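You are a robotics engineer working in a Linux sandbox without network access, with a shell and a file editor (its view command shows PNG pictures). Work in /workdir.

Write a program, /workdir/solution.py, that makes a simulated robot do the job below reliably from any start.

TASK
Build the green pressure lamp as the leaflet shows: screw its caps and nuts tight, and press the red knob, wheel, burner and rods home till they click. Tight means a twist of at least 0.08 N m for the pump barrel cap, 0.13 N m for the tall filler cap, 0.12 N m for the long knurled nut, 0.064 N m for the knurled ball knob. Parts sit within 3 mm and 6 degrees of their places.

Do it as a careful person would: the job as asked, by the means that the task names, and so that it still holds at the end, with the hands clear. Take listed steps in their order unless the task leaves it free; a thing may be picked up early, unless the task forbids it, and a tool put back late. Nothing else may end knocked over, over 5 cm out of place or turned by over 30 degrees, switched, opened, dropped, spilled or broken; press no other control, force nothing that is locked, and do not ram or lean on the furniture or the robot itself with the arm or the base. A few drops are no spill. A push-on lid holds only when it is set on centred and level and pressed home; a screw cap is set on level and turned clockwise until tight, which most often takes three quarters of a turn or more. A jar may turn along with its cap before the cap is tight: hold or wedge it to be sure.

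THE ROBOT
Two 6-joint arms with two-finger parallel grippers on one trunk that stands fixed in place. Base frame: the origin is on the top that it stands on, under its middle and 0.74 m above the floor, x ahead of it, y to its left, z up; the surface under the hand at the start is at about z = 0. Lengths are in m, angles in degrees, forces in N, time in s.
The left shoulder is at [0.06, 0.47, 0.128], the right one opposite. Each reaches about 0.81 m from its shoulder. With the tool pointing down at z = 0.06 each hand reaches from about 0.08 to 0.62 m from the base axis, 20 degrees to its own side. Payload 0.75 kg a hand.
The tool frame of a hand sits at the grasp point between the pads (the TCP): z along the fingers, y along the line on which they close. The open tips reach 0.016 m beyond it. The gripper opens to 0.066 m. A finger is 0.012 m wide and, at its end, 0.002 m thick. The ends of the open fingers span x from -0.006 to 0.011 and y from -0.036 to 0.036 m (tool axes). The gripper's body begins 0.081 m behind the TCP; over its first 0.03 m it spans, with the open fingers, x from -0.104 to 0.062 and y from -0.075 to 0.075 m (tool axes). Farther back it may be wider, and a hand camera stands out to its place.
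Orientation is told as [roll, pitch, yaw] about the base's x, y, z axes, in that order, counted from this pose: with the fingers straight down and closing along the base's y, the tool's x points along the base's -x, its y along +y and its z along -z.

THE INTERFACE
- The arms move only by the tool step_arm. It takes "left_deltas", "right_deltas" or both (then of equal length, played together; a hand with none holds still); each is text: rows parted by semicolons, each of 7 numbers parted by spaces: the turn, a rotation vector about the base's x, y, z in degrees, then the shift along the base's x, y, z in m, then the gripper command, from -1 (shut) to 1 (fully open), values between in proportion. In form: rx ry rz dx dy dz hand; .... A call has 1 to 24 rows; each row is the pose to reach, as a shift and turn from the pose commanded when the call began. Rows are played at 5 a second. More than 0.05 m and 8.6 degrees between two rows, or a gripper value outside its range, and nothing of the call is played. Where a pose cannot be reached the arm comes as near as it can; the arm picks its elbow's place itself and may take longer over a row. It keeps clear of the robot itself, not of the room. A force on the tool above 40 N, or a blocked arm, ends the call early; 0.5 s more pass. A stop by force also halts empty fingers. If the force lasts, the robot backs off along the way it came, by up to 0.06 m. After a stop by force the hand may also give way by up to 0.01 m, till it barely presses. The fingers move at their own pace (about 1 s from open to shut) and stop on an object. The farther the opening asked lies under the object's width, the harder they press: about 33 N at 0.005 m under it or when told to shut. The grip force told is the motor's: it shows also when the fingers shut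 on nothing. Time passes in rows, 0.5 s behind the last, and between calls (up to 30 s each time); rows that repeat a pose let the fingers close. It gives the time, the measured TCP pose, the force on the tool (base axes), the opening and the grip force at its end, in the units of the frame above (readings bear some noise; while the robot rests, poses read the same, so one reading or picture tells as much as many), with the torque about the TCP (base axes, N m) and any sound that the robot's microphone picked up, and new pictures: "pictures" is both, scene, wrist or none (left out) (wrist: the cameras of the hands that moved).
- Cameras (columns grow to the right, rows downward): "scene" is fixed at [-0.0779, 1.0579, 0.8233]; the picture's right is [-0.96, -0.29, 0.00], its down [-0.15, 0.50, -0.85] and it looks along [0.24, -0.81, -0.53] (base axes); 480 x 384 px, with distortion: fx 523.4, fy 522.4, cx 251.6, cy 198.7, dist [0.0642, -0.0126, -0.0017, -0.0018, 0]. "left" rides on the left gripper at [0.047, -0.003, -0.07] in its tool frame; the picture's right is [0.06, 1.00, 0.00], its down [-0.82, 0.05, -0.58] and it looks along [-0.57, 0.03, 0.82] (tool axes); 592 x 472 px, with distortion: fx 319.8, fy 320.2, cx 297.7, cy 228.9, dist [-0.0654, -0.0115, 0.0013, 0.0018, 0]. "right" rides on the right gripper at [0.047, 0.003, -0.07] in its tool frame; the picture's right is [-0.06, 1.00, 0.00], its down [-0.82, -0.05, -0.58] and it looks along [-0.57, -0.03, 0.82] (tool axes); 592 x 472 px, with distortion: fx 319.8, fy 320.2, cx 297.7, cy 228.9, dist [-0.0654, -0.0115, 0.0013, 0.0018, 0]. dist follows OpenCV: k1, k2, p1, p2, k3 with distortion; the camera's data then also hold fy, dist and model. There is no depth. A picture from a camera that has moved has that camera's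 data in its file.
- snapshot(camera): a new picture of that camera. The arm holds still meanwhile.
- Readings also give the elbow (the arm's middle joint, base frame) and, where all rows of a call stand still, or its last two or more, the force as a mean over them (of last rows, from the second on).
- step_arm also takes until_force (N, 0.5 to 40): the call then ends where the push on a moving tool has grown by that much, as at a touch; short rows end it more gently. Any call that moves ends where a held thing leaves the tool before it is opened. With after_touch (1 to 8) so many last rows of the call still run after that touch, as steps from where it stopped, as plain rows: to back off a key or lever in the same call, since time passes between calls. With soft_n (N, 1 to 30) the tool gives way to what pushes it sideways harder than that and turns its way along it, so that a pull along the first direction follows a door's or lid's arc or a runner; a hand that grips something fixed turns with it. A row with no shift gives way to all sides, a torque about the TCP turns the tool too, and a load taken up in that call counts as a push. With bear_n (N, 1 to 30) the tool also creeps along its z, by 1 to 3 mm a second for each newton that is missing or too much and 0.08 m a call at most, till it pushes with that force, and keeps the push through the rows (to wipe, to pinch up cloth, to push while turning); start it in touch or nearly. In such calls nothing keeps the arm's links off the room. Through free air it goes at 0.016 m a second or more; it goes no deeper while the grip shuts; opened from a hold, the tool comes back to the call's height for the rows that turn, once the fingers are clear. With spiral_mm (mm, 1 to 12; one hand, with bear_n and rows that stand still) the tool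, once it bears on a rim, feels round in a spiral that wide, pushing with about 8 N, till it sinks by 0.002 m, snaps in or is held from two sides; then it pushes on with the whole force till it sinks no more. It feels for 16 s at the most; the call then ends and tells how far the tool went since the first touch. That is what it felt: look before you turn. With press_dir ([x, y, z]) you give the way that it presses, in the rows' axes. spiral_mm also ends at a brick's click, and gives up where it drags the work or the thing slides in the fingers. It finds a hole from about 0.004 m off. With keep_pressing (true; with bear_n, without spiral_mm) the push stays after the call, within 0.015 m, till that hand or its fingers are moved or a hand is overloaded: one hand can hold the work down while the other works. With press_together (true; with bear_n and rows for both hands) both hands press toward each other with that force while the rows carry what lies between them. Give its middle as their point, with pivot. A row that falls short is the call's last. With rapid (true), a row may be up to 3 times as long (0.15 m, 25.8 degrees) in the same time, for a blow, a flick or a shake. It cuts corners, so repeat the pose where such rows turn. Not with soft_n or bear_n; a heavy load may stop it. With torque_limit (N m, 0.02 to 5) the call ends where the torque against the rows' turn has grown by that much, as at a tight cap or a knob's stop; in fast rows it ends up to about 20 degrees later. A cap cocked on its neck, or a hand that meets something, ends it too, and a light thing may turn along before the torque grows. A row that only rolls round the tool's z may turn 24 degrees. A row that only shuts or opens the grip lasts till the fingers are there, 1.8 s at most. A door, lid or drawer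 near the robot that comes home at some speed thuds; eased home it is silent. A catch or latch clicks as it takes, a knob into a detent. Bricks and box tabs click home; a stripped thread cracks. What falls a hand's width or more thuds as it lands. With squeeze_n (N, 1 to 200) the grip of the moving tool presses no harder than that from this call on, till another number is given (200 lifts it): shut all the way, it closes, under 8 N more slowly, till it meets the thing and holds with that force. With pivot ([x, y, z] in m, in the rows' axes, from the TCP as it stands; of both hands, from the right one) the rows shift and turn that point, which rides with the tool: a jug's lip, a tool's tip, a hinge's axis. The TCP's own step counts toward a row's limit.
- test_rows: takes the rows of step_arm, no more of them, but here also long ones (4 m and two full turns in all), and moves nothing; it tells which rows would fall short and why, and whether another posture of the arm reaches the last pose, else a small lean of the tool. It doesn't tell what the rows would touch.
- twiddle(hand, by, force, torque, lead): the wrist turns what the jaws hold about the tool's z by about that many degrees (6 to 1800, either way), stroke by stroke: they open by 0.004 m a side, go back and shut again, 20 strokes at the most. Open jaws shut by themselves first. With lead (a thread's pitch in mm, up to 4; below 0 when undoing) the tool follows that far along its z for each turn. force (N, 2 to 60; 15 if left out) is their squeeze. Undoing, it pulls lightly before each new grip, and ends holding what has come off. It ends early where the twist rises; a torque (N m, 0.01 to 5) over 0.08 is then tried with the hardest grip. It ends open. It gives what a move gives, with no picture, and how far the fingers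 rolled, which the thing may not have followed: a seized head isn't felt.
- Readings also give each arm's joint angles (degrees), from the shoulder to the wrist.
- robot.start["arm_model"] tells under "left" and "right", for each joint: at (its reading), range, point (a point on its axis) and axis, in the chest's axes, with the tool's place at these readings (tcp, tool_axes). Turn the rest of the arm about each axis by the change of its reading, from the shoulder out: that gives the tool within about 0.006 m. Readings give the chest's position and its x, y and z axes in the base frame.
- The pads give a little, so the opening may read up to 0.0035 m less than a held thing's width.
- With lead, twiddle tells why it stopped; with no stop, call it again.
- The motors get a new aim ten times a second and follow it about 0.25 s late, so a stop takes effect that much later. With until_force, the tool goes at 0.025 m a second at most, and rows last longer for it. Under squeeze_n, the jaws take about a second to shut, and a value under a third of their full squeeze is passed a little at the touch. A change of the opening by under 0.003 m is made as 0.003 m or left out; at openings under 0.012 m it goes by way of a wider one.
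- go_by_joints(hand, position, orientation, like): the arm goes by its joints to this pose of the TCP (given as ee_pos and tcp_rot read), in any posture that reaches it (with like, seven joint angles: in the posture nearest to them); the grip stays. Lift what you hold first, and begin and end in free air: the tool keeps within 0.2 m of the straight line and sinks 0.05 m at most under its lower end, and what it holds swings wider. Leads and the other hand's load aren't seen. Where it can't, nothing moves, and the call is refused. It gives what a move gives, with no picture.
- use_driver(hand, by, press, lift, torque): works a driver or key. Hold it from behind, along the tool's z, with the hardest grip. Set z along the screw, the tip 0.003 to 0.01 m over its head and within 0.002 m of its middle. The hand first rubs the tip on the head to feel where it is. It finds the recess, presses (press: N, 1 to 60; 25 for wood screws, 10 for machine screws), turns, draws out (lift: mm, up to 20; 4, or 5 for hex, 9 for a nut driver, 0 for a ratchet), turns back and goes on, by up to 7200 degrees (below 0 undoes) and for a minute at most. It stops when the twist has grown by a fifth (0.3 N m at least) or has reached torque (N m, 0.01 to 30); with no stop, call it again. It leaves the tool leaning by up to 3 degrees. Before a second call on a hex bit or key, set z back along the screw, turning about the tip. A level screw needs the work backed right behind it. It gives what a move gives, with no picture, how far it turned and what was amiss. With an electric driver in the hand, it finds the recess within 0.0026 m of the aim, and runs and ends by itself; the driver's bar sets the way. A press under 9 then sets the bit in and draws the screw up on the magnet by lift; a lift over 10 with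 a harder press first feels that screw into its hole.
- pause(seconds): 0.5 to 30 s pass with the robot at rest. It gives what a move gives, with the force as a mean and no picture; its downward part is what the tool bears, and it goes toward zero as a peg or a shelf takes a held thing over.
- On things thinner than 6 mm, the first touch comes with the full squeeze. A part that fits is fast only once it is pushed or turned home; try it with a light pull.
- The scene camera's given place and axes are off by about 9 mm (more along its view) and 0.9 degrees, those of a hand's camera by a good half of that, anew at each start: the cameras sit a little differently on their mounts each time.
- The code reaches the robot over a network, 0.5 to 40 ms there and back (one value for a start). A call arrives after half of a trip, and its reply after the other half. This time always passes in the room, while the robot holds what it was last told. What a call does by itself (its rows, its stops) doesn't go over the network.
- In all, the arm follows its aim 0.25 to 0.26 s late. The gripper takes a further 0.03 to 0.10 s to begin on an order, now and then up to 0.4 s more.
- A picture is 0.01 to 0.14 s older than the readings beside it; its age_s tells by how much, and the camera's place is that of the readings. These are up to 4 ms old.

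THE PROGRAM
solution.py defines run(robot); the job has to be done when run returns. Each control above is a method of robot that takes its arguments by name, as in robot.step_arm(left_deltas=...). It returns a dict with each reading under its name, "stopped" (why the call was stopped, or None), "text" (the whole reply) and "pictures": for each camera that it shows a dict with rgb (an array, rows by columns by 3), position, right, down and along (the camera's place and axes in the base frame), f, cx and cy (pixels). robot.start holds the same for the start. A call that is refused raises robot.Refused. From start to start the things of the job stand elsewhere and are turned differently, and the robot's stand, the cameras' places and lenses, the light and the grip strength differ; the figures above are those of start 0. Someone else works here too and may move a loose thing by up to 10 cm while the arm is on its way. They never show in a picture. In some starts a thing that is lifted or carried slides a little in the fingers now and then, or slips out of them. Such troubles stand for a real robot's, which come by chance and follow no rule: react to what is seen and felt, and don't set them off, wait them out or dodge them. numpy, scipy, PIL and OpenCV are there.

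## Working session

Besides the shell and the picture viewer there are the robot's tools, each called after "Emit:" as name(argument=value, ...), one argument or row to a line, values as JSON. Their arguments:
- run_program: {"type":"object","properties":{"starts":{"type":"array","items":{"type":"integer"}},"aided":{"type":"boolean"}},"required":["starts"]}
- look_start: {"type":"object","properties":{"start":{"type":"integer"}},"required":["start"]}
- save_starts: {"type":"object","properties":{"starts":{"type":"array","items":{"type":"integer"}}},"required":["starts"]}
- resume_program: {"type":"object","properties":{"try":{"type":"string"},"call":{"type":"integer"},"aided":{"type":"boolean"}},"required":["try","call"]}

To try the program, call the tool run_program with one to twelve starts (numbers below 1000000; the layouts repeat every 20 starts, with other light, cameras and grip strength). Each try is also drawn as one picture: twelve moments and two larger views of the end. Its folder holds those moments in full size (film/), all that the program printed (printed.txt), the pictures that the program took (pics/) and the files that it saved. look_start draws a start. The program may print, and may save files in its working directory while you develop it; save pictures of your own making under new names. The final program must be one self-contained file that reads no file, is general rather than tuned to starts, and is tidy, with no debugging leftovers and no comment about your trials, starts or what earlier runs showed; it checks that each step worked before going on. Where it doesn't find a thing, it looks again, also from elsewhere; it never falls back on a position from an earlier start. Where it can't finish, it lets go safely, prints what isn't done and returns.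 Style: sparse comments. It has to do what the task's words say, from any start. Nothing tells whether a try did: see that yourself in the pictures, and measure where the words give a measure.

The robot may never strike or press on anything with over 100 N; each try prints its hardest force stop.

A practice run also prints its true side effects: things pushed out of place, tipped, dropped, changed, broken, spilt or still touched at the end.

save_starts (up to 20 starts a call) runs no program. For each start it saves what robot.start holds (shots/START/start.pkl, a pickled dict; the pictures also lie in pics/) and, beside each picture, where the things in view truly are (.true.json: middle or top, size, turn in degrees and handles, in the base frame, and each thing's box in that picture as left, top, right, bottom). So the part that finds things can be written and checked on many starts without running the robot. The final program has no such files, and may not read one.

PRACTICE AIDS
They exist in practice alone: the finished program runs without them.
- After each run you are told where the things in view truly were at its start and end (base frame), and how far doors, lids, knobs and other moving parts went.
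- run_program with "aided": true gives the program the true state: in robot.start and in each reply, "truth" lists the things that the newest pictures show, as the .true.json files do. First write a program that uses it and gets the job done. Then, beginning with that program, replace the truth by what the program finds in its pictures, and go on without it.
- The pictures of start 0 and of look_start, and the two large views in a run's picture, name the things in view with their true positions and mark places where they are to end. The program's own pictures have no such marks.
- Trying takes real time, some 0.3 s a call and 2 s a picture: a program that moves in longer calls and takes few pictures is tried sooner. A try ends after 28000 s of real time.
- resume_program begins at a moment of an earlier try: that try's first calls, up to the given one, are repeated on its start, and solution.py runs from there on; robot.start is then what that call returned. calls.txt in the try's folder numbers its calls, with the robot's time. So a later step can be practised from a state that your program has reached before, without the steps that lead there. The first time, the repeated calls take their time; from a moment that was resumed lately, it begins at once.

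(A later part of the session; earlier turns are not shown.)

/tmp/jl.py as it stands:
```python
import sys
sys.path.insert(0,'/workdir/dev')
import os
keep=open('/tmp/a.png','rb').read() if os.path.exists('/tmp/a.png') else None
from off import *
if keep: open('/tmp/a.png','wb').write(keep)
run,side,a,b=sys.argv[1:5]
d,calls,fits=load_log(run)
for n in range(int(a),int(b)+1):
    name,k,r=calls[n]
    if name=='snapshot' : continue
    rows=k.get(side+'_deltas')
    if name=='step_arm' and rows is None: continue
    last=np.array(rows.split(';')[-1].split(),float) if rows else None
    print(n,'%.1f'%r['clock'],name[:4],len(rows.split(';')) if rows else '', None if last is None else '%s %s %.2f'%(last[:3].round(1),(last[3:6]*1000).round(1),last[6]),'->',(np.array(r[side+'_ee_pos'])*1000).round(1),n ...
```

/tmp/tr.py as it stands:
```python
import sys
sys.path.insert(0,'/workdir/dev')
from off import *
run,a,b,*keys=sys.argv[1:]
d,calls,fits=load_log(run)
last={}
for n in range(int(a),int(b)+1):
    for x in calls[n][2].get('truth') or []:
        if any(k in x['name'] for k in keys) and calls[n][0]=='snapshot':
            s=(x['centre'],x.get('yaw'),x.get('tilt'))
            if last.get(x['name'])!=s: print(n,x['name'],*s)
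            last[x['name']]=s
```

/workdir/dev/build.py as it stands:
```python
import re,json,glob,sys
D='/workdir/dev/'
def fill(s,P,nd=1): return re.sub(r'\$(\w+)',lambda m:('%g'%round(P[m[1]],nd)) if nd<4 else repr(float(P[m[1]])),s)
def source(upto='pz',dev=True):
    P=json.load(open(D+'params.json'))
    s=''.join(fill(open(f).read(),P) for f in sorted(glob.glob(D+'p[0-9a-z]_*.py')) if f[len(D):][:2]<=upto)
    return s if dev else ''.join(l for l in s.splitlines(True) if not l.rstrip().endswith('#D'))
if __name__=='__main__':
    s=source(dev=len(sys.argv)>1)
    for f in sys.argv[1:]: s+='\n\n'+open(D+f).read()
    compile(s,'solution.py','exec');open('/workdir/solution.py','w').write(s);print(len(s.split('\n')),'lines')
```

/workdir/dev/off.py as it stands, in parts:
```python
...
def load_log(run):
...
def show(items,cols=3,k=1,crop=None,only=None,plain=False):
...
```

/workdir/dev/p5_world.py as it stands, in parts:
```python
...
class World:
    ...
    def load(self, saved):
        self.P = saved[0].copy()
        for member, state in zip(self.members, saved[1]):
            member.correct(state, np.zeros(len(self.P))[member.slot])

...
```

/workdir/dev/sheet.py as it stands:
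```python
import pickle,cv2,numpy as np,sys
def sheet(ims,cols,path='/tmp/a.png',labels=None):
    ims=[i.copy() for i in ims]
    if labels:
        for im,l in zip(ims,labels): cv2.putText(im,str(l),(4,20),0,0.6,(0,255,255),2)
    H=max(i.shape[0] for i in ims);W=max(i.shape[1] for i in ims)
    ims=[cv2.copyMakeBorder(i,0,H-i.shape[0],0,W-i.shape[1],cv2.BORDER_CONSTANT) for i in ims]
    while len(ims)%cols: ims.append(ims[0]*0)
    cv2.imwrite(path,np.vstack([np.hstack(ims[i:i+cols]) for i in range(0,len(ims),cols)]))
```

```bash
cd /workdir/dev; export OMP_NUM_THREADS=1; R=017 /tmp/seg 74 "rod 3" | grep " fit " | awk -F/ '$1>=1636 && $1<=1700' | cut -c1-200; cat > /tmp/v.py <<'E'
from off import *
d,calls,fits=load_log('017_start74')
print([n for n in range(1636,1700) if calls[n][0]=='snapshot'])
for n in range(1636,1700):
    if calls[n][0]=='snapshot':
        print(n,[(x['centre'],x.get('tilt')) for x in calls[n][2].get('truth') or [] if 'rod' in x['name'] and x['centre'][2]>.1], [(x['centre'],x.get('tilt')) for x in calls[n][2].get('truth') or [] if 'tank' in x['name'] or 'fount' in x['name']])
E
PYTHONPATH=. python /tmp/v.py
```

```text
1638/1577   fit r1637 21 0.55 [1062] cam 0.1 
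1638/1577   fit l1638 21 0.58 [799] cam 0.2 
1638/1577   fit r1637 ['finger', 'finger'] 0.48 [68] cam 0.0 
1638/1577   fit r1637l1638 ['rod 3'] 0.64 [38, 132] cam 0.0 
1643/1581   fit r1642 21 0.56 [1226] cam 0.2 
1643/1581   fit l1643 21 0.60 [881] cam 0.3 
1643/1581   fit r1642l1643 ['rod 3'] 0.59 [80, 125] cam 0.0 rod 3 0.5
1643/1581   fit r1642l1643 ['rod 3'] 0.59 [80, 125] cam 0.0 rod 3 0.6
1643/1581   fit r1642l1643 ['rod 3'] 0.60 [80, 125] cam 0.0 rod 3 0.6
1648/1587   fit l1648 22 0.57 [850] cam 0.6 
1650/1588   fit l1650 22 0.57 [851] cam 0.3 
1650/1588   fit l1650 ['rod 3'] 0.75 [102] cam 0.0 
1667/1606   fit r1667 21 0.59 [1255] cam 0.5 
1670/1608   fit l1670 21 0.59 [1044] cam 0.2 
1677/1622   fit r1677 22 0.59 [758] cam 0.4 
1679/1623   fit r1679 22 0.59 [772] cam 0.1 
1679/1623   fit r1679 ['rod 3'] 0.33 [46] cam 0.0 
1679/1623   fit r1679 ['rod 3'] 0.33 [46] cam 0.0 
1679/1623   fit r1679 ['rod 3'] 0.34 [46] cam 0.0 rod 3 0.5
1698/1643   fit r1698 21 0.35 [1067] cam 0.2 
1698/1643   fit r1698 15 0.09 [534] cam 0.0 tank 0.6 plate 0.6 generator 0.5 plunger 0.8 rod 1 0.8 rod 2 0.7 knob 0.8 pump cap 0.8 collar 0.6 nut 0.5 burner 0.6 baffle 0.6
1698/1643   fit r1698 21 0.34 [1068] cam 0.1 
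1698/1643   fit r1698 21 0.34 [1067] cam 0.5 
1698/1643   fit r1698 21 0.32 [1067] cam 0.7 
1698/1643   fit r1698 21 0.30 [1067] cam 0.8 
1698/1643   fit r1698 21 0.30 [1067] cam 0.8 
1698/1643   fit r1698 21 0.30 [1067] cam 0.8 Traceback (most recent call last):
  File "/tmp/v.py", line 1, in <module>
    from off import *
  File "/workdir/dev/off.py", line 6, in <module>
    exec(build.source())
    ~~~~^^^^^^^^^^^^^^^^
  File "<string>", line 7, in <module>
ModuleNotFoundError: No module named 'cv2'
```

```bash
cd /workdir/dev; export OMP_NUM_THREADS=1; PYTHONPATH=$PYTHONPATH:. python /tmp/v.py; cat > /tmp/v.py <<'E'
from off import *
show([('017_start74',[1642,1650,1667,1679,1698,1701])],3,2,('tank',(42,42,190),260),['rod 3','finger'])
E
PYTHONPATH=$PYTHONPATH:. python /tmp/v.py
```

```text
[1637, 1638, 1642, 1643, 1648, 1650, 1667, 1670, 1677, 1679, 1698]
1637 [] []
1638 [] []
1642 [] []
1643 [] []
1648 [] []
1650 [] []
1667 [] []
1670 [] []
1677 [] []
1679 [] []
1698 [] []
```

View /tmp/a.png

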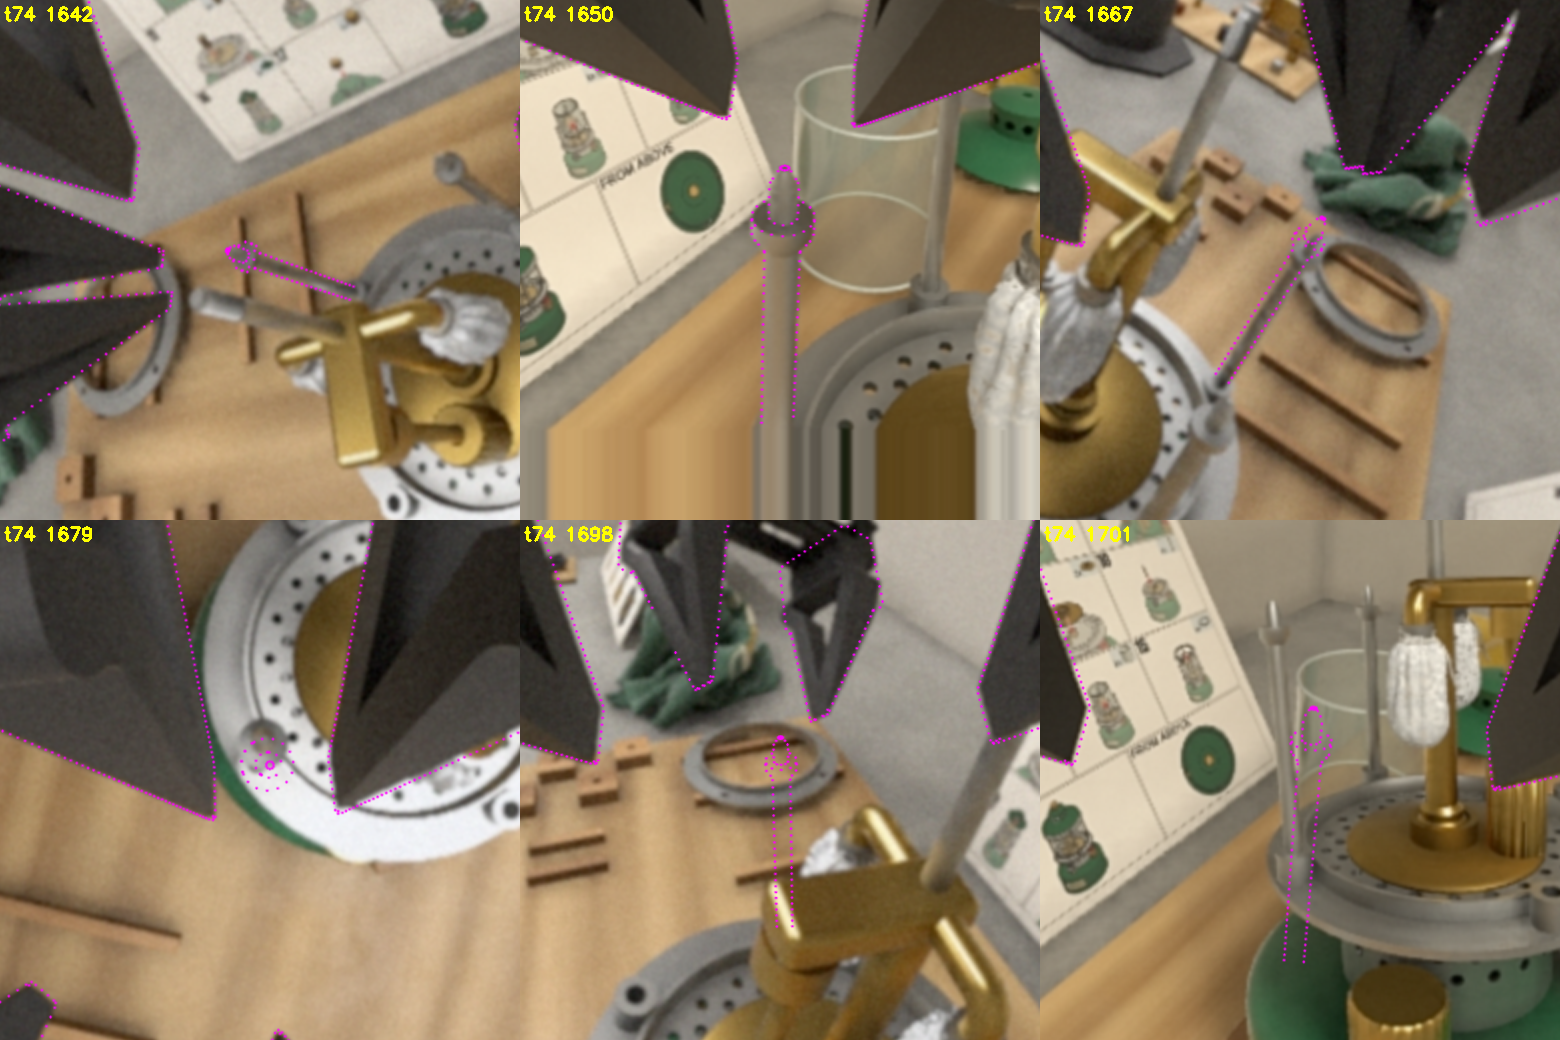

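```bash
cd /workdir/runs; python - <<'E'
import json
p=json.load(open('/workdir/dev/params.json'))
print({k:v for k,v in p.items() if k.startswith(('ro_','f_','ba_','hd_','bu_','nu_'))})
E
for r in 016 017; do for d in ${r}_start*; do echo -n "$d: "; awk '/STEP rod/{f=1} /STEP globe/{f=0} f' $d/out.txt | awk '/hold (left|right)/{h=1} /at grasp/{g=$0} /gripped/{if(h){printf "%s ", $4}; h=0}'; echo; done; done
```

```text
{'ba_R': 12.4, 'ba_h': 22.0, 'ba_r': 9.1, 'bu_R': 7.88, 'bu_cr': 2.94, 'bu_cy': 26.05, 'bu_cz': 92.7, 'bu_h': 156.66, 'bu_l': 42.4, 'bu_m0': 44.65, 'bu_m1': 46.11, 'bu_mr': 10.55, 'bu_r': 5.85, 'bu_r0': 5.81, 'bu_sR': 8.23, 'bu_sr': 2.94, 'bu_sz': 78.53, 'bu_w': 15.05, 'bu_x': -13.98, 'bu_z0': 10.67, 'bu_z1': 13.78, 'bu_zb': 89.44, 'bu_zt': 96.27, 'f_t': 0.65, 'f_xb': -1.6, 'f_xb2': -21.43, 'f_xf': 8.68, 'f_xf2': 20.17, 'f_y0': -0.05, 'f_yb': 5.54, 'f_yo': 24.15, 'hd_R': 65.42, 'hd_h': 52.7, 'hd_r': 3.89, 'hd_r1': 26.0, 'hd_r2': 28.96, 'hd_r3': 8.44, 'hd_z0': 8.0, 'hd_z1': 8.6, 'hd_z2': 24.6, 'hd_z3': 47.6, 'hd_z4': 48.3, 'nu_R': 10.3, 'nu_b': 6.0, 'nu_h': 30.0, 'nu_r': 3.3, 'ro_R': 5.16, 'ro_h': 94.06, 'ro_r': 2.95, 'ro_r2': 2.36, 'ro_t': 0.74, 'ro_z0': 82.1, 'ro_z1': 84.97, 'ro_z2': 90.9, 'f_z': 15.29, 'f_sx': 24.5, 'f_sy': 28.0, 'f_sz': -41.0, 'bu_ce': 25.78, 'ba_b': 7.7, 'bu_m2': 8.59, 'bu_m3': 50.01, 'bu_m4': 10.94, 'bu_m5': 8.9, 'bu_m6': 78.57, 'ba_R0': 11.0, 'hd_f': 44.0, 'ba_z0': 3.0, 'ba_z1': 4.6, 'ba_z2': 7.2, 'ba_z3': 17.0, 'ba_z4': 21.6, 'ro_zc': 78.65}
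016_start55: 
016_start56: 3.0 3.4 3.0 3.4 
016_start57: 
016_start58: 3.1 3.4 3.4 3.1 
016_start59: 3.5 3.4 3.5 3.2 
016_start60: 3.4 3.4 3.4 3.4 
016_start61: 3.4 3.4 3.2 3.4 
016_start62: 
016_start63: 
016_start64: 3.2 3.6 3.6 3.2 
016_start66: 3.5 3.2 3.2 3.2 
016_start69: 3.2 3.4 3.5 3.2 
017_start65: 3.2 2.8 3.5 
017_start67: 3.2 3.6 3.6 3.6 
017_start68: 3.3 3.3 3.0 3.0 
017_start70: 3.5 3.5 3.1 3.2 
017_start71: 8.9 3.6 3.4 8.9 3.6 3.1 
017_start72: 3.3 3.3 3.6 3.6 
017_start73: 3.2 3.4 3.2 3.2 
017_start74: 3.2 3.5 0.0 0.0 0.0 
017_start75: 3.5 3.5 0.0 3.5 3.5 
017_start77: 
017_start82: 3.4 3.4 3.4 3.4 
017_start83: 9.0 3.1 3.1 3.5 3.5 
```

```bash
cd /workdir/dev; diff bak16/pa_hands.py pa_hands.py; diff bak16/p9_grasp.py p9_grasp.py; diff bak16/p7_plan.py p7_plan.py;  diff bak16/p4_arm.py p4_arm.py
```

```text
16c16
<     world = arm.world
---
>     world, tank = arm.world, arm.world.things['tank']
20c20,24
<         track(views, world.things['tank'], spread(0, 0), spread([7, 7, 0], [0, 0, 6]))
---
>         track(views, tank, spread(0, 0), spread([7, 7, 0], [0, 0, 6]))
>     if shove > 1:
>         spin(views, tank, 36)
>         world.jostle(1.5)
>         world.fit(views, world.stack(tank), 0.3)
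87a92,98
> def bear(arm, force):
>     """Makes the hand push down with about that force."""
>     middle, play = arm.lag(arm.q)
>     arm.slack = -np.sign(force * arm.J[2]) * [0, 1, 1, 0, 0, 0]
>     arm.send([chain(arm.q + middle + arm.idle + arm.slack * play - force * GIVE * arm.J[2])[0]])
> 
> 
89,91c100
<     """Takes the push out of the joints."""
<     arm.send([chain(arm.q + arm.lag(arm.q)[0])[0]])
<     arm.slack = np.zeros(6)
---
>     bear(arm, 0)
180a190
> PITCH = 1.15 * MM
183c193
< def get_hold(world, step):
---
> def get_hold(world, step, turning):
185,186c195
<     part, grip, turning, choices = world.things[step.name], step.ledge or step.grip, step.twist > 0, []
<     wobble = 150 if step.squeeze == HARD else 50
---
>     part, grip, choices = world.things[step.name], step.grip if turning else step.ledge, []
190c199
<         cost, angle = sweeps(cost + wobble * G[..., 2, 1] ** 2 + TILTS[:, None] / (20 * DEG), Q) if turning else (
---
>         cost, angle = sweeps(cost + 130 * G[..., 2, 1] ** 2 + TILTS[:, None] / (20 * DEG), Q) if turning else (
193c202
<         say('  hold', arm.side, 'cost %.1f lean %.0f turn %.0f angle %.0f' % (cost[k], (TILTS if turning else LEANS)[k[0]] / DEG, k[-1] * 15, angle[k] / DEG), Q[k] / DEG)  #D
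---
>         say('  hold', arm.side, 'cost %.1f lean %.0f turn %.0f angle %.0f' % (cost[k], (TILTS if turning else LEANS)[k[0]] / DEG, k[-1] * (7.5 if turning else 15), angle[k] / DEG), Q[k] / DEG)  #D
207c216
<     arm, grasp, _ = get_hold(world, step)
---
>     arm, grasp, _ = get_hold(world, step, False)
213,214c222
<     middle, play = arm.lag(arm.q)
<     lead, start = middle - np.sign(arm.J[2]) * play * [0, 1, 1, 0, 0, 0], arm.T
---
>     start = arm.T
216c224
<         arm.send([chain(arm.q + lead - force * GIVE * arm.J[2])[0]])
---
>         bear(arm, force)
223c231
<     step.settle(world, step.deeper * (not world.clicked()))
---
>     step.settle(world, step.deeper * (step.twist > 0 or not world.clicked()))
248,250c256,259
<     def tighten(self, angle, pace, twist, stiff):
<         """Turns fast while the cap runs freely, then in small steps until it bears well over the twist or the fingers
<         slide on it. Returns the most that it bore."""
---
>     def tighten(self, angle, pace, twist, stiff, push):
>         """Turns fast while the cap runs freely. Once it is stiff, the hand pushes down to keep the tank from turning
>         along, and turns in small steps until the cap bears well over the twist or the fingers slide on it.
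>         Returns the most that it bore."""
252a262,264
>             if slow and push:
>                 bear(self.arm, push)
>                 self.angle, push = self.arm.q[5] - self.start, 0
266,267c278,279
<     arm, grasp, angle = get_hold(world, step)
<     borne, held, squeeze = 0.0, 0, step.squeeze
---
>     arm, grasp, angle = get_hold(world, step, True)
>     borne, held, squeeze, push = 0.0, 0, step.squeeze, 65 * step.twist * (step.squeeze == HARD)
273c285
<         borne = stroke.tighten(angle, (4 if low else 14) * DEG, step.twist, borne > STIFF)
---
>         borne = stroke.tighten(angle, (4 if low else 14) * DEG, step.twist, borne > STIFF, push)
276c288
<         if (borne > STIFF or turns > 7.5) and borne < FIRM:
---
>         if (borne > STIFF or turns > 7) and borne < FIRM:
280c292,293
<         observe(arm, part, spread([0.2, 0.2, 0.8], [0.3, 0.3, 0]), spread([1, 1, 2], [1, 1, 0]), 1 + (borne > STIFF))
---
>         part.local = shifted(part.local, -PITCH * stroke.angle / (2 * np.pi) * Z * (step.offset(world)[1] > 0))
>         observe(arm, part, spread([0.2, 0.2, 0.6], [0.3, 0.3, 0]), spread([1, 1, 2], [1, 1, 0]), 1 + (borne > STIFF))
282,283c295,296
<         say('   stroke', tight, 'borne %.2f' % borne, pose(part.local), 'tank', pose(tank.T))  #D
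<         if tight:
---
>         say('   stroke', tight, 'borne %.2f' % borne, pose(part.local), 'tank', pose(tank.T), truly())  #D
>         if tight or world.popped():
290c303,305
<     observe(arm, part, spread(0.5, 0.5), spread([1, 1, 2], 1))
---
>     observe(arm, part, spread(0.5, 0.5), spread([1, 1, 2], 1), 1.5)
>     if world.popped():
>         raise Trouble(f'what the {part.name} is screwed to has come loose')
85c85
<     Step('nut', (*FEED, 120), [(0, *JET), (26, *JET), (0, 'tank', (*FEED, 129))], Grip(20.6, 13),
---
>     Step('nut', (*FEED, 120), [(0, *JET), (26, *JET), (0, 'tank', (*FEED, 129))], Grip(20.6, 15),
96c96,97
<     Step('ball', (*MIDDLE, 265.6), [(0, *STEM)], Grip(25, 5), deeper=6.1, twist=0.064, squeeze=6),
---
>     Step('ball', (*MIDDLE, 265.6), [(0, *STEM)], Grip(25, 9),
>          deeper=6.1, twist=0.064, ledge=Grip(0, 26), squeeze=10),
128c129,130
< LEANS, TILTS, TURNS = np.arange(-170, 181, 10) * DEG, np.arange(0, 41, 4) * DEG, np.arange(24) * 15 * DEG
---
> LEANS, TURNS = np.arange(-170, 181, 10) * DEG, np.arange(24) * 15 * DEG
> TILTS, ROLLS = np.arange(0, 41, 4) * DEG, np.arange(48) * 7.5 * DEG
144c146
<     R = spins(unit(np.cross(Z, toward)), TILTS[:, None]) @ spins(Z, TURNS + np.arctan2(*toward[1::-1])) @ rot(Y * np.pi)
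---
>     R = spins(unit(np.cross(Z, toward)), TILTS[:, None]) @ spins(Z, ROLLS + np.arctan2(*toward[1::-1])) @ rot(Y * np.pi)
185c187
<     for n in range(1, 13):
---
>     for n, swept in enumerate(ROLLS[1:25], 1):
188,189c190,191
<         better = worst + 12 / n < best
<         best, angle = np.where(better, worst + 12 / n, best), np.where(better, n * 15 * DEG, angle)
---
>         better = worst + np.pi / swept < best
>         best, angle = np.where(better, worst + np.pi / swept, best), np.where(better, swept, angle)
149c149
<     if not arm.sure and Room(arm).margins(arm.q[None], arm.opening)[0] > 12 * MM:
---
>     if Room(arm).margins(arm.q[None], arm.opening)[0] > 6 * MM:
163a164
>     arm.idle, arm.sure = arm.surplus(), False
209c210
<     for _ in range(60):
---
>     for k in range(60):
211c212
<         stride = min(height, 2.5 * MM) if height < 9 * MM else min(height - 6.5 * MM, 10 * MM)
---
>         stride = min(height, 2.5 * MM) if height < 9 * MM or k < 2 else min(height - 6.5 * MM, 10 * MM)
76c76
<         self.slack = np.zeros(6)
---
>         self.slack = self.idle = np.zeros(6)
151a152,156
>     def surplus(self):
>         """How far the command leads the joints beyond their lag and friction."""
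>         middle, play = self.lag(self.q)
>         return np.nan_to_num(angles(self.command) - self.q - middle - self.slack * play)
> 
169c174
<                 self.command, self.sure, self.slack = self.reading, False, np.zeros(6)
---
>                 self.command, self.sure, self.slack, self.idle = self.reading, False, np.zeros(6), np.zeros(6)
189,190c194
<         slack, stuck, run, aims = self.slack.copy(), Q[0].copy(), np.zeros(6), []
<         bias = np.nan_to_num(angles(self.command) - self.q - middle[0] - slack * play[0])
---
>         slack, stuck, run, bias, aims = self.slack, Q[0], np.zeros(6), self.surplus(), []
225c229
<         self.command, self.slack, self.sure = chain(q)[0], np.zeros(6), True
---
>         self.command, self.sure, self.slack, self.idle = chain(q)[0], True, np.zeros(6), np.zeros(6)
```

```bash
cd /workdir/dev; export OMP_NUM_THREADS=1; cat > /tmp/v.py <<'E'
from off import *
d,calls,fits=load_log('017_start74')
for n in (1642,1650,1667,1679,1698):
    print(n,[(x['name'][-12:],x['centre'],x.get('tilt')) for x in calls[n][2].get('truth') or []])
E
PYTHONPATH=$PYTHONPATH:. python /tmp/v.py | cut -c1-900; cd ../runs; for r in 016 017; do for d in ${r}_start*; do awk '/STEP rod/{f=1} /STEP globe/{f=0} f' $d/out.txt | awk -v d=$d '/hold left/{h=1; L=$5" "$7" "$9} /hold right/{R=$5" "$7" "$9} /at grasp/{g=$4" "$5" "$6} /gripped/{if(h){print d,$1,"L",L,"R",R,g,"op",$4}; h=0}'; done; done | awk '{print}' | cut -c1-110 | tail -52
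```

```text
1642 [('pped plunger', [0.362, -0.136, 0.073], 0), ('uel strainer', [0.358, -0.02, 0.088], 0), ('rated collar', [0.36, -0.078, 0.099], 0), ('burner plate', [0.359, -0.078, 0.128], 0), (' heat baffle', [0.36, -0.078, 0.13], 0), ('ht generator', [0.333, -0.079, 0.169], 0), (' glass globe', [0.502, -0.273, 0.062], 0), ('ame top ring', [0.47, 0.25, 0.027], 0), (' enamel hood', [0.451, -0.436, 0.039], 0), ('p barrel cap', [0.362, -0.135, 0.087], 0), ('ed pump knob', [0.362, -0.136, 0.106], 0), ('l filler cap', [0.358, -0.019, 0.092], 0), ('ve handwheel', [0.302, -0.08, 0.095], 0), (' knurled nut', [0.333, -0.078, 0.142], 0), ('antle burner', [0.347, -0.078, 0.204], 0), ('frame rod', [0.265, 0.26, 0.059], 0)]
1650 [('pped plunger', [0.362, -0.136, 0.073], 0), ('uel strainer', [0.358, -0.02, 0.088], 0), ('rated collar', [0.36, -0.078, 0.099], 0), ('burner plate', [0.359, -0.078, 0.128], 0), (' heat baffle', [0.36, -0.078, 0.13], 0), ('ht generator', [0.333, -0.079, 0.169], 0), (' glass globe', [0.502, -0.273, 0.062], 0), ('ame top ring', [0.47, 0.25, 0.027], 0), (' enamel hood', [0.451, -0.436, 0.039], 0), ('p barrel cap', [0.362, -0.135, 0.087], 0), ('ed pump knob', [0.362, -0.136, 0.106], 0), ('l filler cap', [0.358, -0.019, 0.092], 0), ('ve handwheel', [0.302, -0.08, 0.095], 0), (' knurled nut', [0.333, -0.078, 0.142], 0), ('antle burner', [0.347, -0.078, 0.204], 0), ('frame rod', [0.265, 0.26, 0.059], 0)]
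1667 [('pped plunger', [0.362, -0.136, 0.073], 0), ('uel strainer', [0.358, -0.02, 0.088], 0), ('rated collar', [0.36, -0.078, 0.099], 0), ('burner plate', [0.359, -0.078, 0.128], 0), (' heat baffle', [0.36, -0.078, 0.13], 0), ('ht generator', [0.333, -0.079, 0.169], 0), (' glass globe', [0.502, -0.273, 0.062], 0), ('ame top ring', [0.47, 0.25, 0.027], 0), (' enamel hood', [0.451, -0.436, 0.039], 0), ('p barrel cap', [0.362, -0.135, 0.087], 0), ('ed pump knob', [0.362, -0.136, 0.106], 0), ('l filler cap', [0.358, -0.019, 0.092], 0), ('ve handwheel', [0.302, -0.08, 0.095], 0), (' knurled nut', [0.333, -0.078, 0.142], 0), ('antle burner', [0.347, -0.078, 0.204], 0), ('frame rod', [0.265, 0.26, 0.059], 0)]
1679 [('pped plunger', [0.362, -0.136, 0.073], 0), ('uel strainer', [0.358, -0.02, 0.088], 0), ('rated collar', [0.36, -0.078, 0.099], 0), ('burner plate', [0.359, -0.078, 0.128], 0), (' heat baffle', [0.36, -0.078, 0.13], 0), ('ht generator', [0.333, -0.079, 0.169], 0), (' glass globe', [0.502, -0.273, 0.062], 0), ('ame top ring', [0.47, 0.25, 0.027], 0), (' enamel hood', [0.451, -0.436, 0.039], 0), ('p barrel cap', [0.362, -0.135, 0.087], 0), ('ed pump knob', [0.362, -0.136, 0.106], 0), ('l filler cap', [0.358, -0.019, 0.092], 0), ('ve handwheel', [0.302, -0.08, 0.095], 0), (' knurled nut', [0.333, -0.078, 0.142], 0), ('antle burner', [0.347, -0.078, 0.204], 0), ('frame rod', [0.265, 0.26, 0.059], 0)]
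1698 [('pped plunger', [0.38, -0.156, 0.079], 16), ('uel strainer', [0.374, -0.046, 0.116], 15), ('rated collar', [0.38, -0.104, 0.115], 15), ('burner plate', [0.386, -0.109, 0.143], 15), (' heat baffle', [0.386, -0.109, 0.145], 15), ('ht generator', [0.369, -0.119, 0.187], 16), (' glass globe', [0.502, -0.273, 0.062], 0), ('ame top ring', [0.47, 0.25, 0.027], 0), (' enamel hood', [0.451, -0.436, 0.039], 0), ('p barrel cap', [0.382, -0.158, 0.092], 15), ('ed pump knob', [0.387, -0.162, 0.11], 16), ('l filler cap', [0.375, -0.045, 0.119], 15), ('ve handwheel', [0.323, -0.109, 0.121], 15), (' knurled nut', [0.363, -0.114, 0.161], 15), ('antle burner', [0.389, -0.123, 0.219], 15), ('frame rod', [0.265, 0.26, 0.059], 0)]
016_start69 1367/1372 L 6.5 -50 285 R 2.1 10 270 (0.5 0.6 1.9|0.4 op 3.2
016_start69 1445/1455 L 3.9 30 195 R 1.5 0 210 (0.3 -0.2 2.0|-0.1 op 3.4
016_start69 1519/1526 L 3.1 30 225 R 4.3 -40 210 (0.9 0.3 0.6|0.3 op 3.5
016_start69 1596/1597 L 2.3 20 210 R 3.2 20 0 (0.6 -0.4 0.5|0.6 op 3.2
017_start65 1454/1362 L 6.9 -60 45 R 1.9 10 30 (1.4 0.0 2.5|0.3 op 3.2
017_start65 1646/1544 L 3.2 30 240 R 4.1 -30 225 (0.6 0.2 0.5|0.5 op 2.8
017_start65 1731/1612 L 2.5 20 225 R 3.0 20 15 (0.8 -0.3 3.2|-0.2 op 3.5
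017_start67 1345/1308 L 8.1 -60 0 R 1.2 0 210 (-0.7 0.5 1.6|0.4 op 3.2
017_start67 1482/1439 L 6.3 40 240 R 0.7 0 285 (0.2 -0.3 1.1|-0.1 op 3.6
017_start67 1563/1515 L 4.3 40 225 R 3.0 -20 225 (-0.3 -0.3 -0.0|0.3 op 3.6
017_start67 1655/1598 L 3.6 30 240 R 1.9 10 45 (0.0 -0.2 0.3|0.1 op 3.6
017_start68 1346/1343 L 6.9 -60 60 R 1.6 10 60 (0.5 0.0 0.9|0.3 op 3.3
017_start68 1426/1427 L 4.0 30 195 R 1.3 0 210 (-0.3 -0.0 1.4|0.0 op 3.3
017_start68 1510/1514 L 3.2 30 240 R 3.8 -30 225 (0.4 0.1 0.6|0.6 op 3.0
017_start68 1591/1588 L 2.4 20 210 R 3.0 20 0 (0.2 0.6 1.6|0.5 op 3.0
017_start70 1381/1308 L 5.7 -50 30 R 2.2 20 15 (0.6 -0.1 1.5|-0.6 op 3.5
017_start70 1522/1441 L 4.3 30 165 R 1.3 0 195 (0.2 0.2 3.2|0.1 op 3.5
017_start70 1597/1508 L 3.0 20 240 R 4.7 -40 225 (1.2 -0.1 2.5|-0.2 op 3.1
017_start70 1678/1580 L 2.4 20 240 R 2.9 20 45 (0.2 -0.1 0.3|-0.3 op 3.2
017_start71 1397/1365 L 7.1 -50 45 R 1.6 10 30 (1.2 0.0 5.3|0.8 op 8.9
017_start71 1424/1402 L 7.5 50 225 R 1.8 10 30 (0.1 0.2 0.5|0.3 op 3.6
017_start71 1517/1496 L 3.8 30 195 R 1.4 0 210 (0.3 0.5 2.7|-0.2 op 3.4
017_start71 1604/1578 L 3.2 30 225 R 3.7 -30 210 (1.4 -0.4 3.4|-0.4 op 8.9
017_start71 1629/1603 L 3.8 30 225 R 4.2 40 30 (1.0 0.0 1.5|0.7 op 3.6
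017_start71 1712/1673 L 2.2 10 240 R 3.2 20 15 (0.9 0.1 1.2|0.7 op 3.1
017_start72 1251/1260 L 6.4 -50 285 R 2.0 10 270 (-0.1 0.5 2.5|0.3 op 3.3
017_start72 1331/1342 L 4.0 30 195 R 1.4 0 210 (0.4 0.7 3.2|0.1 op 3.3
017_start72 1413/1416 L 3.1 30 225 R 4.2 -30 210 (1.1 -0.0 2.0|0.3 op 3.6
017_start72 1499/1494 L 2.4 20 195 R 3.0 20 0 (1.1 -0.4 1.6|-0.5 op 3.6
017_start73 1364/1402 L 7.4 -60 30 R 2.7 20 0 (1.1 -0.7 2.7|0.9 op 3.2
017_start73 1504/1547 L 4.5 40 150 R 1.8 10 285 (0.7 -0.7 2.8|-0.6 op 3.4
017_start73 1589/1622 L 3.6 30 240 R 5.8 -50 225 (0.5 -0.1 0.5|0.3 op 3.2
017_start73 1672/1696 L 2.7 20 240 R 3.3 30 15 (0.9 -0.3 1.8|-0.3 op 3.2
017_start74 1427/1385 L 9.0 -70 30 R 1.8 10 0 (0.8 0.0 3.7|0.8 op 3.2
017_start74 1569/1518 L 6.1 50 150 R 0.8 0 165 (0.3 -0.1 1.5|0.1 op 3.5
017_start74 1659/1595 L 4.4 40 255 R 4.4 -40 240 (1.5 0.1 2.0|-0.4 op 0.0
017_start74 1690/1632 L 4.6 40 255 R 4.2 -30 240 (-0.0 0.3 -0.1|0.1 op 0.0
017_start74 1805/1758 L 4.5 40 315 R 5.4 -40 300 (2.3 -0.7 2.9|1.1 op 0.0
017_start75 1330/1339 L 6.2 -50 330 R 1.8 10 315 (0.1 -0.2 0.7|-0.1 op 3.5
017_start75 1468/1476 L 4.2 30 150 R 1.2 0 165 (0.4 0.5 2.9|-0.6 op 3.5
017_start75 1552/1550 L 3.2 30 210 R 3.9 -30 210 (1.2 0.3 1.7|0.3 op 0.0
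017_start75 1580/1581 L 3.9 30 210 R 3.6 -20 195 (-1.3 0.1 2.4|0.5 op 3.5
017_start75 1664/1661 L 2.5 20 195 R 2.9 20 0 (1.5 0.1 2.2|0.2 op 3.5
017_start82 1323/1291 L 8.9 -70 0 R 2.2 20 345 (0.6 -0.5 1.3|-0.2 op 3.4
017_start82 1413/1385 L 4.4 40 180 R 1.6 10 330 (0.4 -0.8 3.3|0.4 op 3.4
017_start82 1498/1459 L 3.6 30 255 R 4.7 -40 225 (1.2 -0.0 0.7|-0.4 op 3.4
017_start82 1578/1527 L 2.6 20 225 R 3.3 30 0 (0.8 -0.1 2.1|0.6 op 3.4
017_start83 1364/1336 L 6.3 -50 330 R 2.0 10 315 (0.6 -0.3 3.9|0.4 op 9.0
017_start83 1393/1370 L 6.6 -50 330 R 2.2 10 330 (0.7 0.4 1.6|0.1 op 3.1
017_start83 1473/1451 L 3.7 30 195 R 1.4 0 210 (-0.1 -0.0 1.9|0.1 op 3.1
017_start83 1549/1521 L 3.1 30 225 R 4.2 -40 210 (1.5 0.3 1.7|0.4 op 3.5
017_start83 1635/1597 L 2.2 10 225 R 3.1 20 0 (0.3 0.1 2.1|-0.5 op 3.5
```

```bash
cd /workdir/runs; for r in 016 017; do for d in ${r}_start*; do awk '/STEP/{s=$3 $4} /press [0-9]/&&/snap/{printf "%s:%s ", s, $3}' $d/out.txt; echo; done; done | cut -c1-200; R=017 /tmp/seg 67 "rod 3" | grep "press" | cut -c1-150;  R=017 /tmp/seg 67 "burner" | grep "press" | cut -c1-150; R=017 /tmp/seg 65 "rod 2" | grep -v fit | tail -22 | cut -c1-150
```

```text
knob:9 wheel:18 
knob:9 wheel:18 burner:12 rod1:12 rod2:9 rod3:9 rod4:9 
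knob:9 wheel:18 burner:15 
wheel:18 burner:12 rod1:6 rod2:6 rod3:9 rod4:9 
knob:9 wheel:15 burner:15 rod1:9 rod2:12 rod3:6 rod4:9 
knob:9 wheel:18 burner:12 rod1:9 rod2:9 rod3:9 rod4:6 
knob:12 wheel:18 burner:12 rod1:9 rod2:12 rod3:9 rod4:9 
knob:12 wheel:18 burner:15 
knob:15 wheel:18 burner:15 
knob:12 wheel:18 burner:15 rod1:6 rod2:12 rod3:9 rod4:6 
knob:6 wheel:18 burner:12 rod1:9 rod2:12 rod3:6 rod4:9 
knob:12 wheel:21 burner:12 rod1:6 rod2:6 rod3:6 rod4:9 
knob:6 wheel:15 burner:15 rod1:12 rod3:9 rod4:9 
wheel:15 burner:15 rod1:9 rod2:12 rod3:9 rod4:12 
knob:9 wheel:18 burner:15 rod1:12 rod2:15 rod3:9 rod4:9 
knob:9 wheel:18 burner:12 rod1:9 rod2:9 rod3:9 rod4:9 
knob:12 wheel:15 burner:12 rod1:6 rod2:12 rod3:6 rod4:6 
knob:15 wheel:15 burner:12 rod1:6 rod2:12 rod3:9 rod4:9 
knob:9 wheel:18 burner:12 rod1:9 rod2:9 rod3:9 rod4:9 
knob:12 wheel:21 burner:15 rod1:12 rod2:9 
knob:12 wheel:18 burner:15 rod1:12 rod2:12 rod3:6 rod4:9 
knob:15 wheel:21 
knob:12 wheel:21 burner:12 rod1:9 rod2:9 rod3:9 rod4:9 
knob:9 wheel:15 burner:12 rod1:6 rod2:9 rod3:9 rod4:6 
1571/1521      press 6 [ 0.44 -1.66 -0.3 ] [ 4.7  4.1 16.8] [ 0.01  0.4   0.41 -0.78  0.26 -0.18] []
1572/1522      press 9 [ 0.35 -1.94 -1.31] [ 5.5  9.7 19.9] [-0.19  0.41  1.   -1.26  0.24 -0.25] ['snap']
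1207/1174      press 6 [-0.09 -0.49 -0.11] [ 0.4 -0.2 10.6] [ 0.12  0.73 -0.03 -0.3   0.84  0.24] []
1208/1175      press 9 [-0.36 -0.81 -0.2 ] [ 1.4  3.3 16.4] [-0.    0.85  0.48 -0.12  0.76  0.2 ] []
1209/1176      press 12 [-0.65 -1.44 -0.4 ] [ 2.9  4.3 19.1] [-0.04  1.14  0.7   0.03  0.95  0.06] []
1210/1176      press 15 [-1.87 -2.47 -1.44] [ 2.5  5.1 17.9] [-0.01  1.41  0.85 -0.16  1.04  0.21] ['snap']
1552/1467    observe rod 2 True (-49.6 -38.0 153.0|0.6 0.4 143.2) local (-19.4 0.1 74.6|-166.6 44.9 -29.1)
1553/1468      creep [ 0.95  0.84 -3.76  0.16 -0.03 -0.  ] [ 0.    0.    0.73  0.   -0.95 -0.26] [ 0.  0.  1. -1. -1. -1.] [3.  4.6 2.8]
1554/1468      creep [-0.4  -0.38  0.   -0.11  0.28 -0.13] [0.  0.  0.1 0.  0.  0. ] [ 0.  0.  1. -1. -1. -1.] [1.8 3.9 2.8]
1557/1469    observe rod 2 True (-47.3 -37.3 141.5|-0.2 -0.0 143.6) local (-19.5 0.1 74.5|-166.6 44.9 -29.2)
1558/1470      creep [-0.16 -0.61 -2.68 -0.2   0.    0.  ] [-0.03  0.32  0.    0.    0.15  0.  ] [-1.  1. -1.  1.  1. -1.] [-4.6 -5.1 -2.2]
1559/1471      creep [-0.53 -0.64 -2.33 -0.13 -0.25 -0.01] [0.   0.27 0.   0.   0.19 0.  ] [-1.  1. -1.  1.  1. -1.] [-2.9 -1.4  1.8]
1562/1472    observe rod 2 True (-47.5 -36.9 139.3|0.8 0.4 143.5) local (-19.2 0.2 74.7|-166.7 45.0 -28.9)
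1562/1472      creep [-0.11 -0.39 -2.08  0.08 -0.53 -0.  ] [-0.02  0.24  0.    0.    0.1  -0.19] [-1.  1. -1.  1.  1. -1.] [-2.5 -3.5 -0.5]
1563/1472      creep [ 0.07  0.54  0.    0.62 -0.87 -0.09] [ 0.    0.05 -0.09  0.06  0.   -0.21] [-1.  1. -1.  1.  1. -1.] [-4.6 -5.8 -3.3]
1564/1473      creep [-0.22  0.33 -0.19  0.63 -0.86 -0.15] [ 0.    0.    0.    0.09  0.   -0.27] [-1.  1. -1.  1.  1. -1.] [-4.3 -6.2 -3.4]
1565/1474      creep [-0.    0.73  0.    0.76 -0.93 -0.29] [ 0.    0.07 -0.12  0.09  0.    0.  ] [-1.  1. -1.  1.  1. -1.] [-4.9 -5.7 -3.1]
1566/1475    gate 0 (-47.0 -36.1 137.3|1.0 0.9 144.0) off [0.64 1.21 2.14]
1566/1475      creep [-0.64 -1.21 -2.5   0.38 -0.77 -0.  ] [-0.03  0.26  0.    0.    0.31 -0.28] [-1.  1. -1.  1.  1. -1.] [-1.1 -1.6  0.3]
1567/1476      creep [ 0.05 -1.3  -2.5   0.31 -0.88 -0.36] [-0.11  0.27  0.    0.    0.24  0.  ] [-1.  1. -1.  1.  1. -1.] [-0.7 -0.5  1.4]
1568/1476      creep [ 0.31 -0.89 -9.56  0.43 -0.98 -0.38] [-0.04  0.    1.77  0.   -1.62 -0.48] [-1.  1. -1.  1.  1. -1.] [-0.3  0.7  1.6]
1569/1478      creep [-0.12  1.57 -2.5   0.81 -1.3  -0.06] [ 0.17  0.    0.49  0.   -0.78 -0.34] [-1.  1.  1.  1. -1. -1.] [ 1.9  2.8 10.1]
1570/1479    down (-48.7 -35.3 125.9|1.8 0.8 144.2) short -0.5 [ 3.2  3.8 15.2]
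1572/1479    observe rod 2 True (-48.0 -37.0 125.8|0.7 2.0 144.2) local (-21.0 0.2 74.2|-166.1 44.8 -30.7)
1573/1480    >> step_arm None heard: snap
1577/1482    observe rod 2 True (-48.2 -38.5 125.4|-0.3 1.3 144.2) local (-40.7 -44.6 113.0|-0.5 1.2 151.3)
1577/1482 RESULT rod 2 True 113s (-40.8 -43.2 113.0|-0.5 1.2 151.3) ['snap']
1577/1482 CHECKPOINT rod 2
```

```bash
cd /workdir/dev; export OMP_NUM_THREADS=1; python /tmp/jl.py 017_start74 right 1688 1704 | cut -c1-200; python /tmp/jl.py 017_start74 left 1658 1704 | cut -c1-200; python /tmp/tr.py 017_start74 1690 1830 "burner plate" | cut -c1-150
```

```text
1688 1630.1 step 1 [ 0.9  0.8 -0.4] [ 2.1 -1.  -0.1] -0.39 -> [401.2 -44.4 230.7] [ 41.8  26.2  58.1  27.3  79.4 114.7] [5.  4.7 1.8] op 20.0 
1689 1630.8 step 1 [0.1 0.2 0.2] [-0.6  0.4 -1.7] -0.39 -> [400.9 -44.  230.2] [ 41.7  26.2  58.3  27.7  79.3 114.7] [7.1 6.7 3.5] op 20.0 
1690 1632.0 step 1 [0. 0. 0.] [0. 0. 0.] -1.00 -> [401.1 -43.8 227.9] [ 41.7  26.1  58.9  27.7  78.8 114.4] [6.9 7.5 3.4] op 0.0 
1692 1633.4 step 1 [-0.3  0.4  0.1] [ 1.   1.8 -4.6] -1.00 -> [401.  -43.9 228. ] [ 41.7  26.1  58.9  27.7  78.8 114.4] [0.5 0.7 0.7] op 0.0 
1693 1634.4 step 1 [0. 0. 0.] [0. 0. 0.] -0.82 -> [401.1 -43.9 228.1] [ 41.7  26.1  58.9  27.7  78.7 114.4] [2.2 1.1 0.5] op 5.9 
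1694 1636.0 step 5 [-0.7  0.6 -0.2] [ 1.9  1.2 21.7] -0.82 -> [400.5 -43.3 258.3] [ 41.7  27.1  51.5  27.6  84.3 117.2] [-9.6 -8.3 -5.3] op 5.9 
1695 1641.5 step 24 [ -6.1 -85.7 121.6] [-20.6 -86.6  50.2] 1.00 -> [ 382.1 -123.3  298.7] [ 39.5   4.7  76.9  19.2  71.5 -31.5] [5.2 7.  4.4] op 65.3 
1696 1642.5 step 2 [-1.2 -3.9  5.1] [ -9.4  -1.7 -10.8] 1.00 -> [ 374.6 -128.   292.4] [ 39.9   1.9  81.8  19.   68.2 -38.7] [5.4 5.9 5.8] op 65.3 
1697 1643.2 go_b  None -> [ 374.2 -127.3  292.4] [ 39.9   1.9  81.8  19.2  68.2 -38.7] [-0.1  0.7  0.7] op 65.3 
1700 1647.0 go_b  None -> [ 373.6 -127.2  292.8] [ 40.    1.9  81.8  19.3  68.2 -38.7] [-0.3  1.3 -1.4] op 65.1 
1703 1649.2 step 1 [0.2 0.2 0.1] [-1.1  0.9  0.5] 1.00 -> [ 372.9 -126.6  292.9] [ 40.1   1.9  81.8  19.3  68.2 -38.7] [-0.7  0.5 -0.7] op 65.1 
1704 1653.1 step 16 [ 20.7  27.2 -80.7] [-96.1  43.3  47. ] 1.00 -> [278.8 -80.  331.2] [ 68.9   0.2  76.3 -19.2  75.9  84.2] [ 1.4 -0.9 -4.6] op 65.6 
1658 1594.5 step 1 [-0.2  0.3  0.6] [ 0.5  0.3 -0.7] -0.39 -> [393.2 -36.1 234.1] [56.2 22.8 67.2  1.9 47.5 -4.3] [ 5.8 -9.4  3.3] op 19.4 
1659 1595.4 step 1 [0. 0. 0.] [0. 0. 0.] -1.00 -> [393.2 -36.  234.6] [56.2 22.7 67.3  1.9 47.5 -4.3] [ 7.1 -8.5  2.9] op 0.0 
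1660 1596.1 step 1 [0.8 0.4 0.2] [ 3.2 -1.  -9.5] -1.00 -> [393.  -36.  234.6] [56.2 22.7 67.3  2.  47.4 -4.4] [ 1.1 -4.3  2.2] op 0.0 
1661 1597.0 step 1 [0. 0. 0.] [0. 0. 0.] -0.82 -> [392.8 -36.1 234.6] [56.2 22.7 67.4  2.1 47.4 -4.4] [ 2.4 -4.8  1.6] op 5.9 
1662 1598.0 step 2 [0.8 0.6 0.2] [ 1.6 -2.1 19.7] -0.82 -> [393.9 -35.4 262.6] [56.1 23.  61.4  1.6 53.  -3.7] [-6.1  8.9 -4.5] op 5.9 
1666 1606.5 go_b  None -> [394.3 -36.1 263.5] [56.1 23.2 61.1  1.6 53.2 -3.7] [-3.4  4.2 -1.7] op 5.9 
1668 1607.6 step 2 [ 5.   3.  -0.9] [-29.   54.4  11.2] 1.00 -> [369.3  11.  261.7] [55.2 15.7 69.9  2.7 59.  -5.7] [ 5.9 -8.7  1.7] op 65.9 
1669 1608.3 go_b  None -> [368.7  12.2 260.8] [55.2 15.5 70.1  2.8 59.2 -5.8] [-2.9  4.  -4.5] op 65.9 
1671 1611.2 step 8 [-17.8  25.3 -10.3] [ 47.6  14.3 -61.9] 1.00 -> [415.3  26.6 213.5] [ 37.5  25.   71.4  48.7  64.4 -37.2] [ 0.  -0.5  1.7] op 65.9 
1672 1611.9 go_b  None -> [415.7  27.8 211. ] [ 37.4  25.3  71.3  48.5  64.6 -37.1] [-1.8  2.1 -1.9] op 65.9 
1676 1622.1 go_b  None -> [415.7  27.  213.7] [ 37.5  25.2  71.   48.4  64.6 -37.1] [ 0.2  0.9 -1.1] op 65.9 
1691 1632.7 step 1 [ 0.1 -0.2 -0.1] [0.4 0.1 1.3] 1.00 -> [415.7  26.8 214.9] [ 37.5  25.1  70.9  48.4  64.6 -36.9] [-3.1  2.1 -1.6] op 65.9 
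1697 1643.2 go_b  None -> [415.6  26.7 215.7] [ 37.5  25.   71.   48.4  64.6 -37. ] [ 1.7 -2.3  0.9] op 65.9 
1699 1646.2 step 8 [ 16.9 -24.1  11.3] [-48.6 -15.6  60.7] 1.00 -> [369.2   8.6 263.5] [55.3 16.  69.1  2.7 59.3 -5.6] [ 3.4 -3.1 -1.9] op 65.9 
1700 1647.0 go_b  None -> [369.    8.4 263.8] [55.5 16.  69.   2.3 59.3 -5.4] [ 1.5 -2.3  1.3] op 65.9 
1702 1648.5 step 1 [ 0.1 -0.2  0.1] [-0.2 -0.2  0.3] 1.00 -> [368.9   8.5 263.8] [55.5 16.  69.1  2.3 59.3 -5.4] [ 2.2 -2.4  0.7] op 65.9 
1698 burner plate [0.386, -0.109, 0.143] -86.0 15
1701 burner plate [0.385, -0.111, 0.142] -83.0 15
1706 burner plate [0.363, -0.091, 0.135] -81.0 5
1763 burner plate [0.364, -0.091, 0.135] -81.0 5
```

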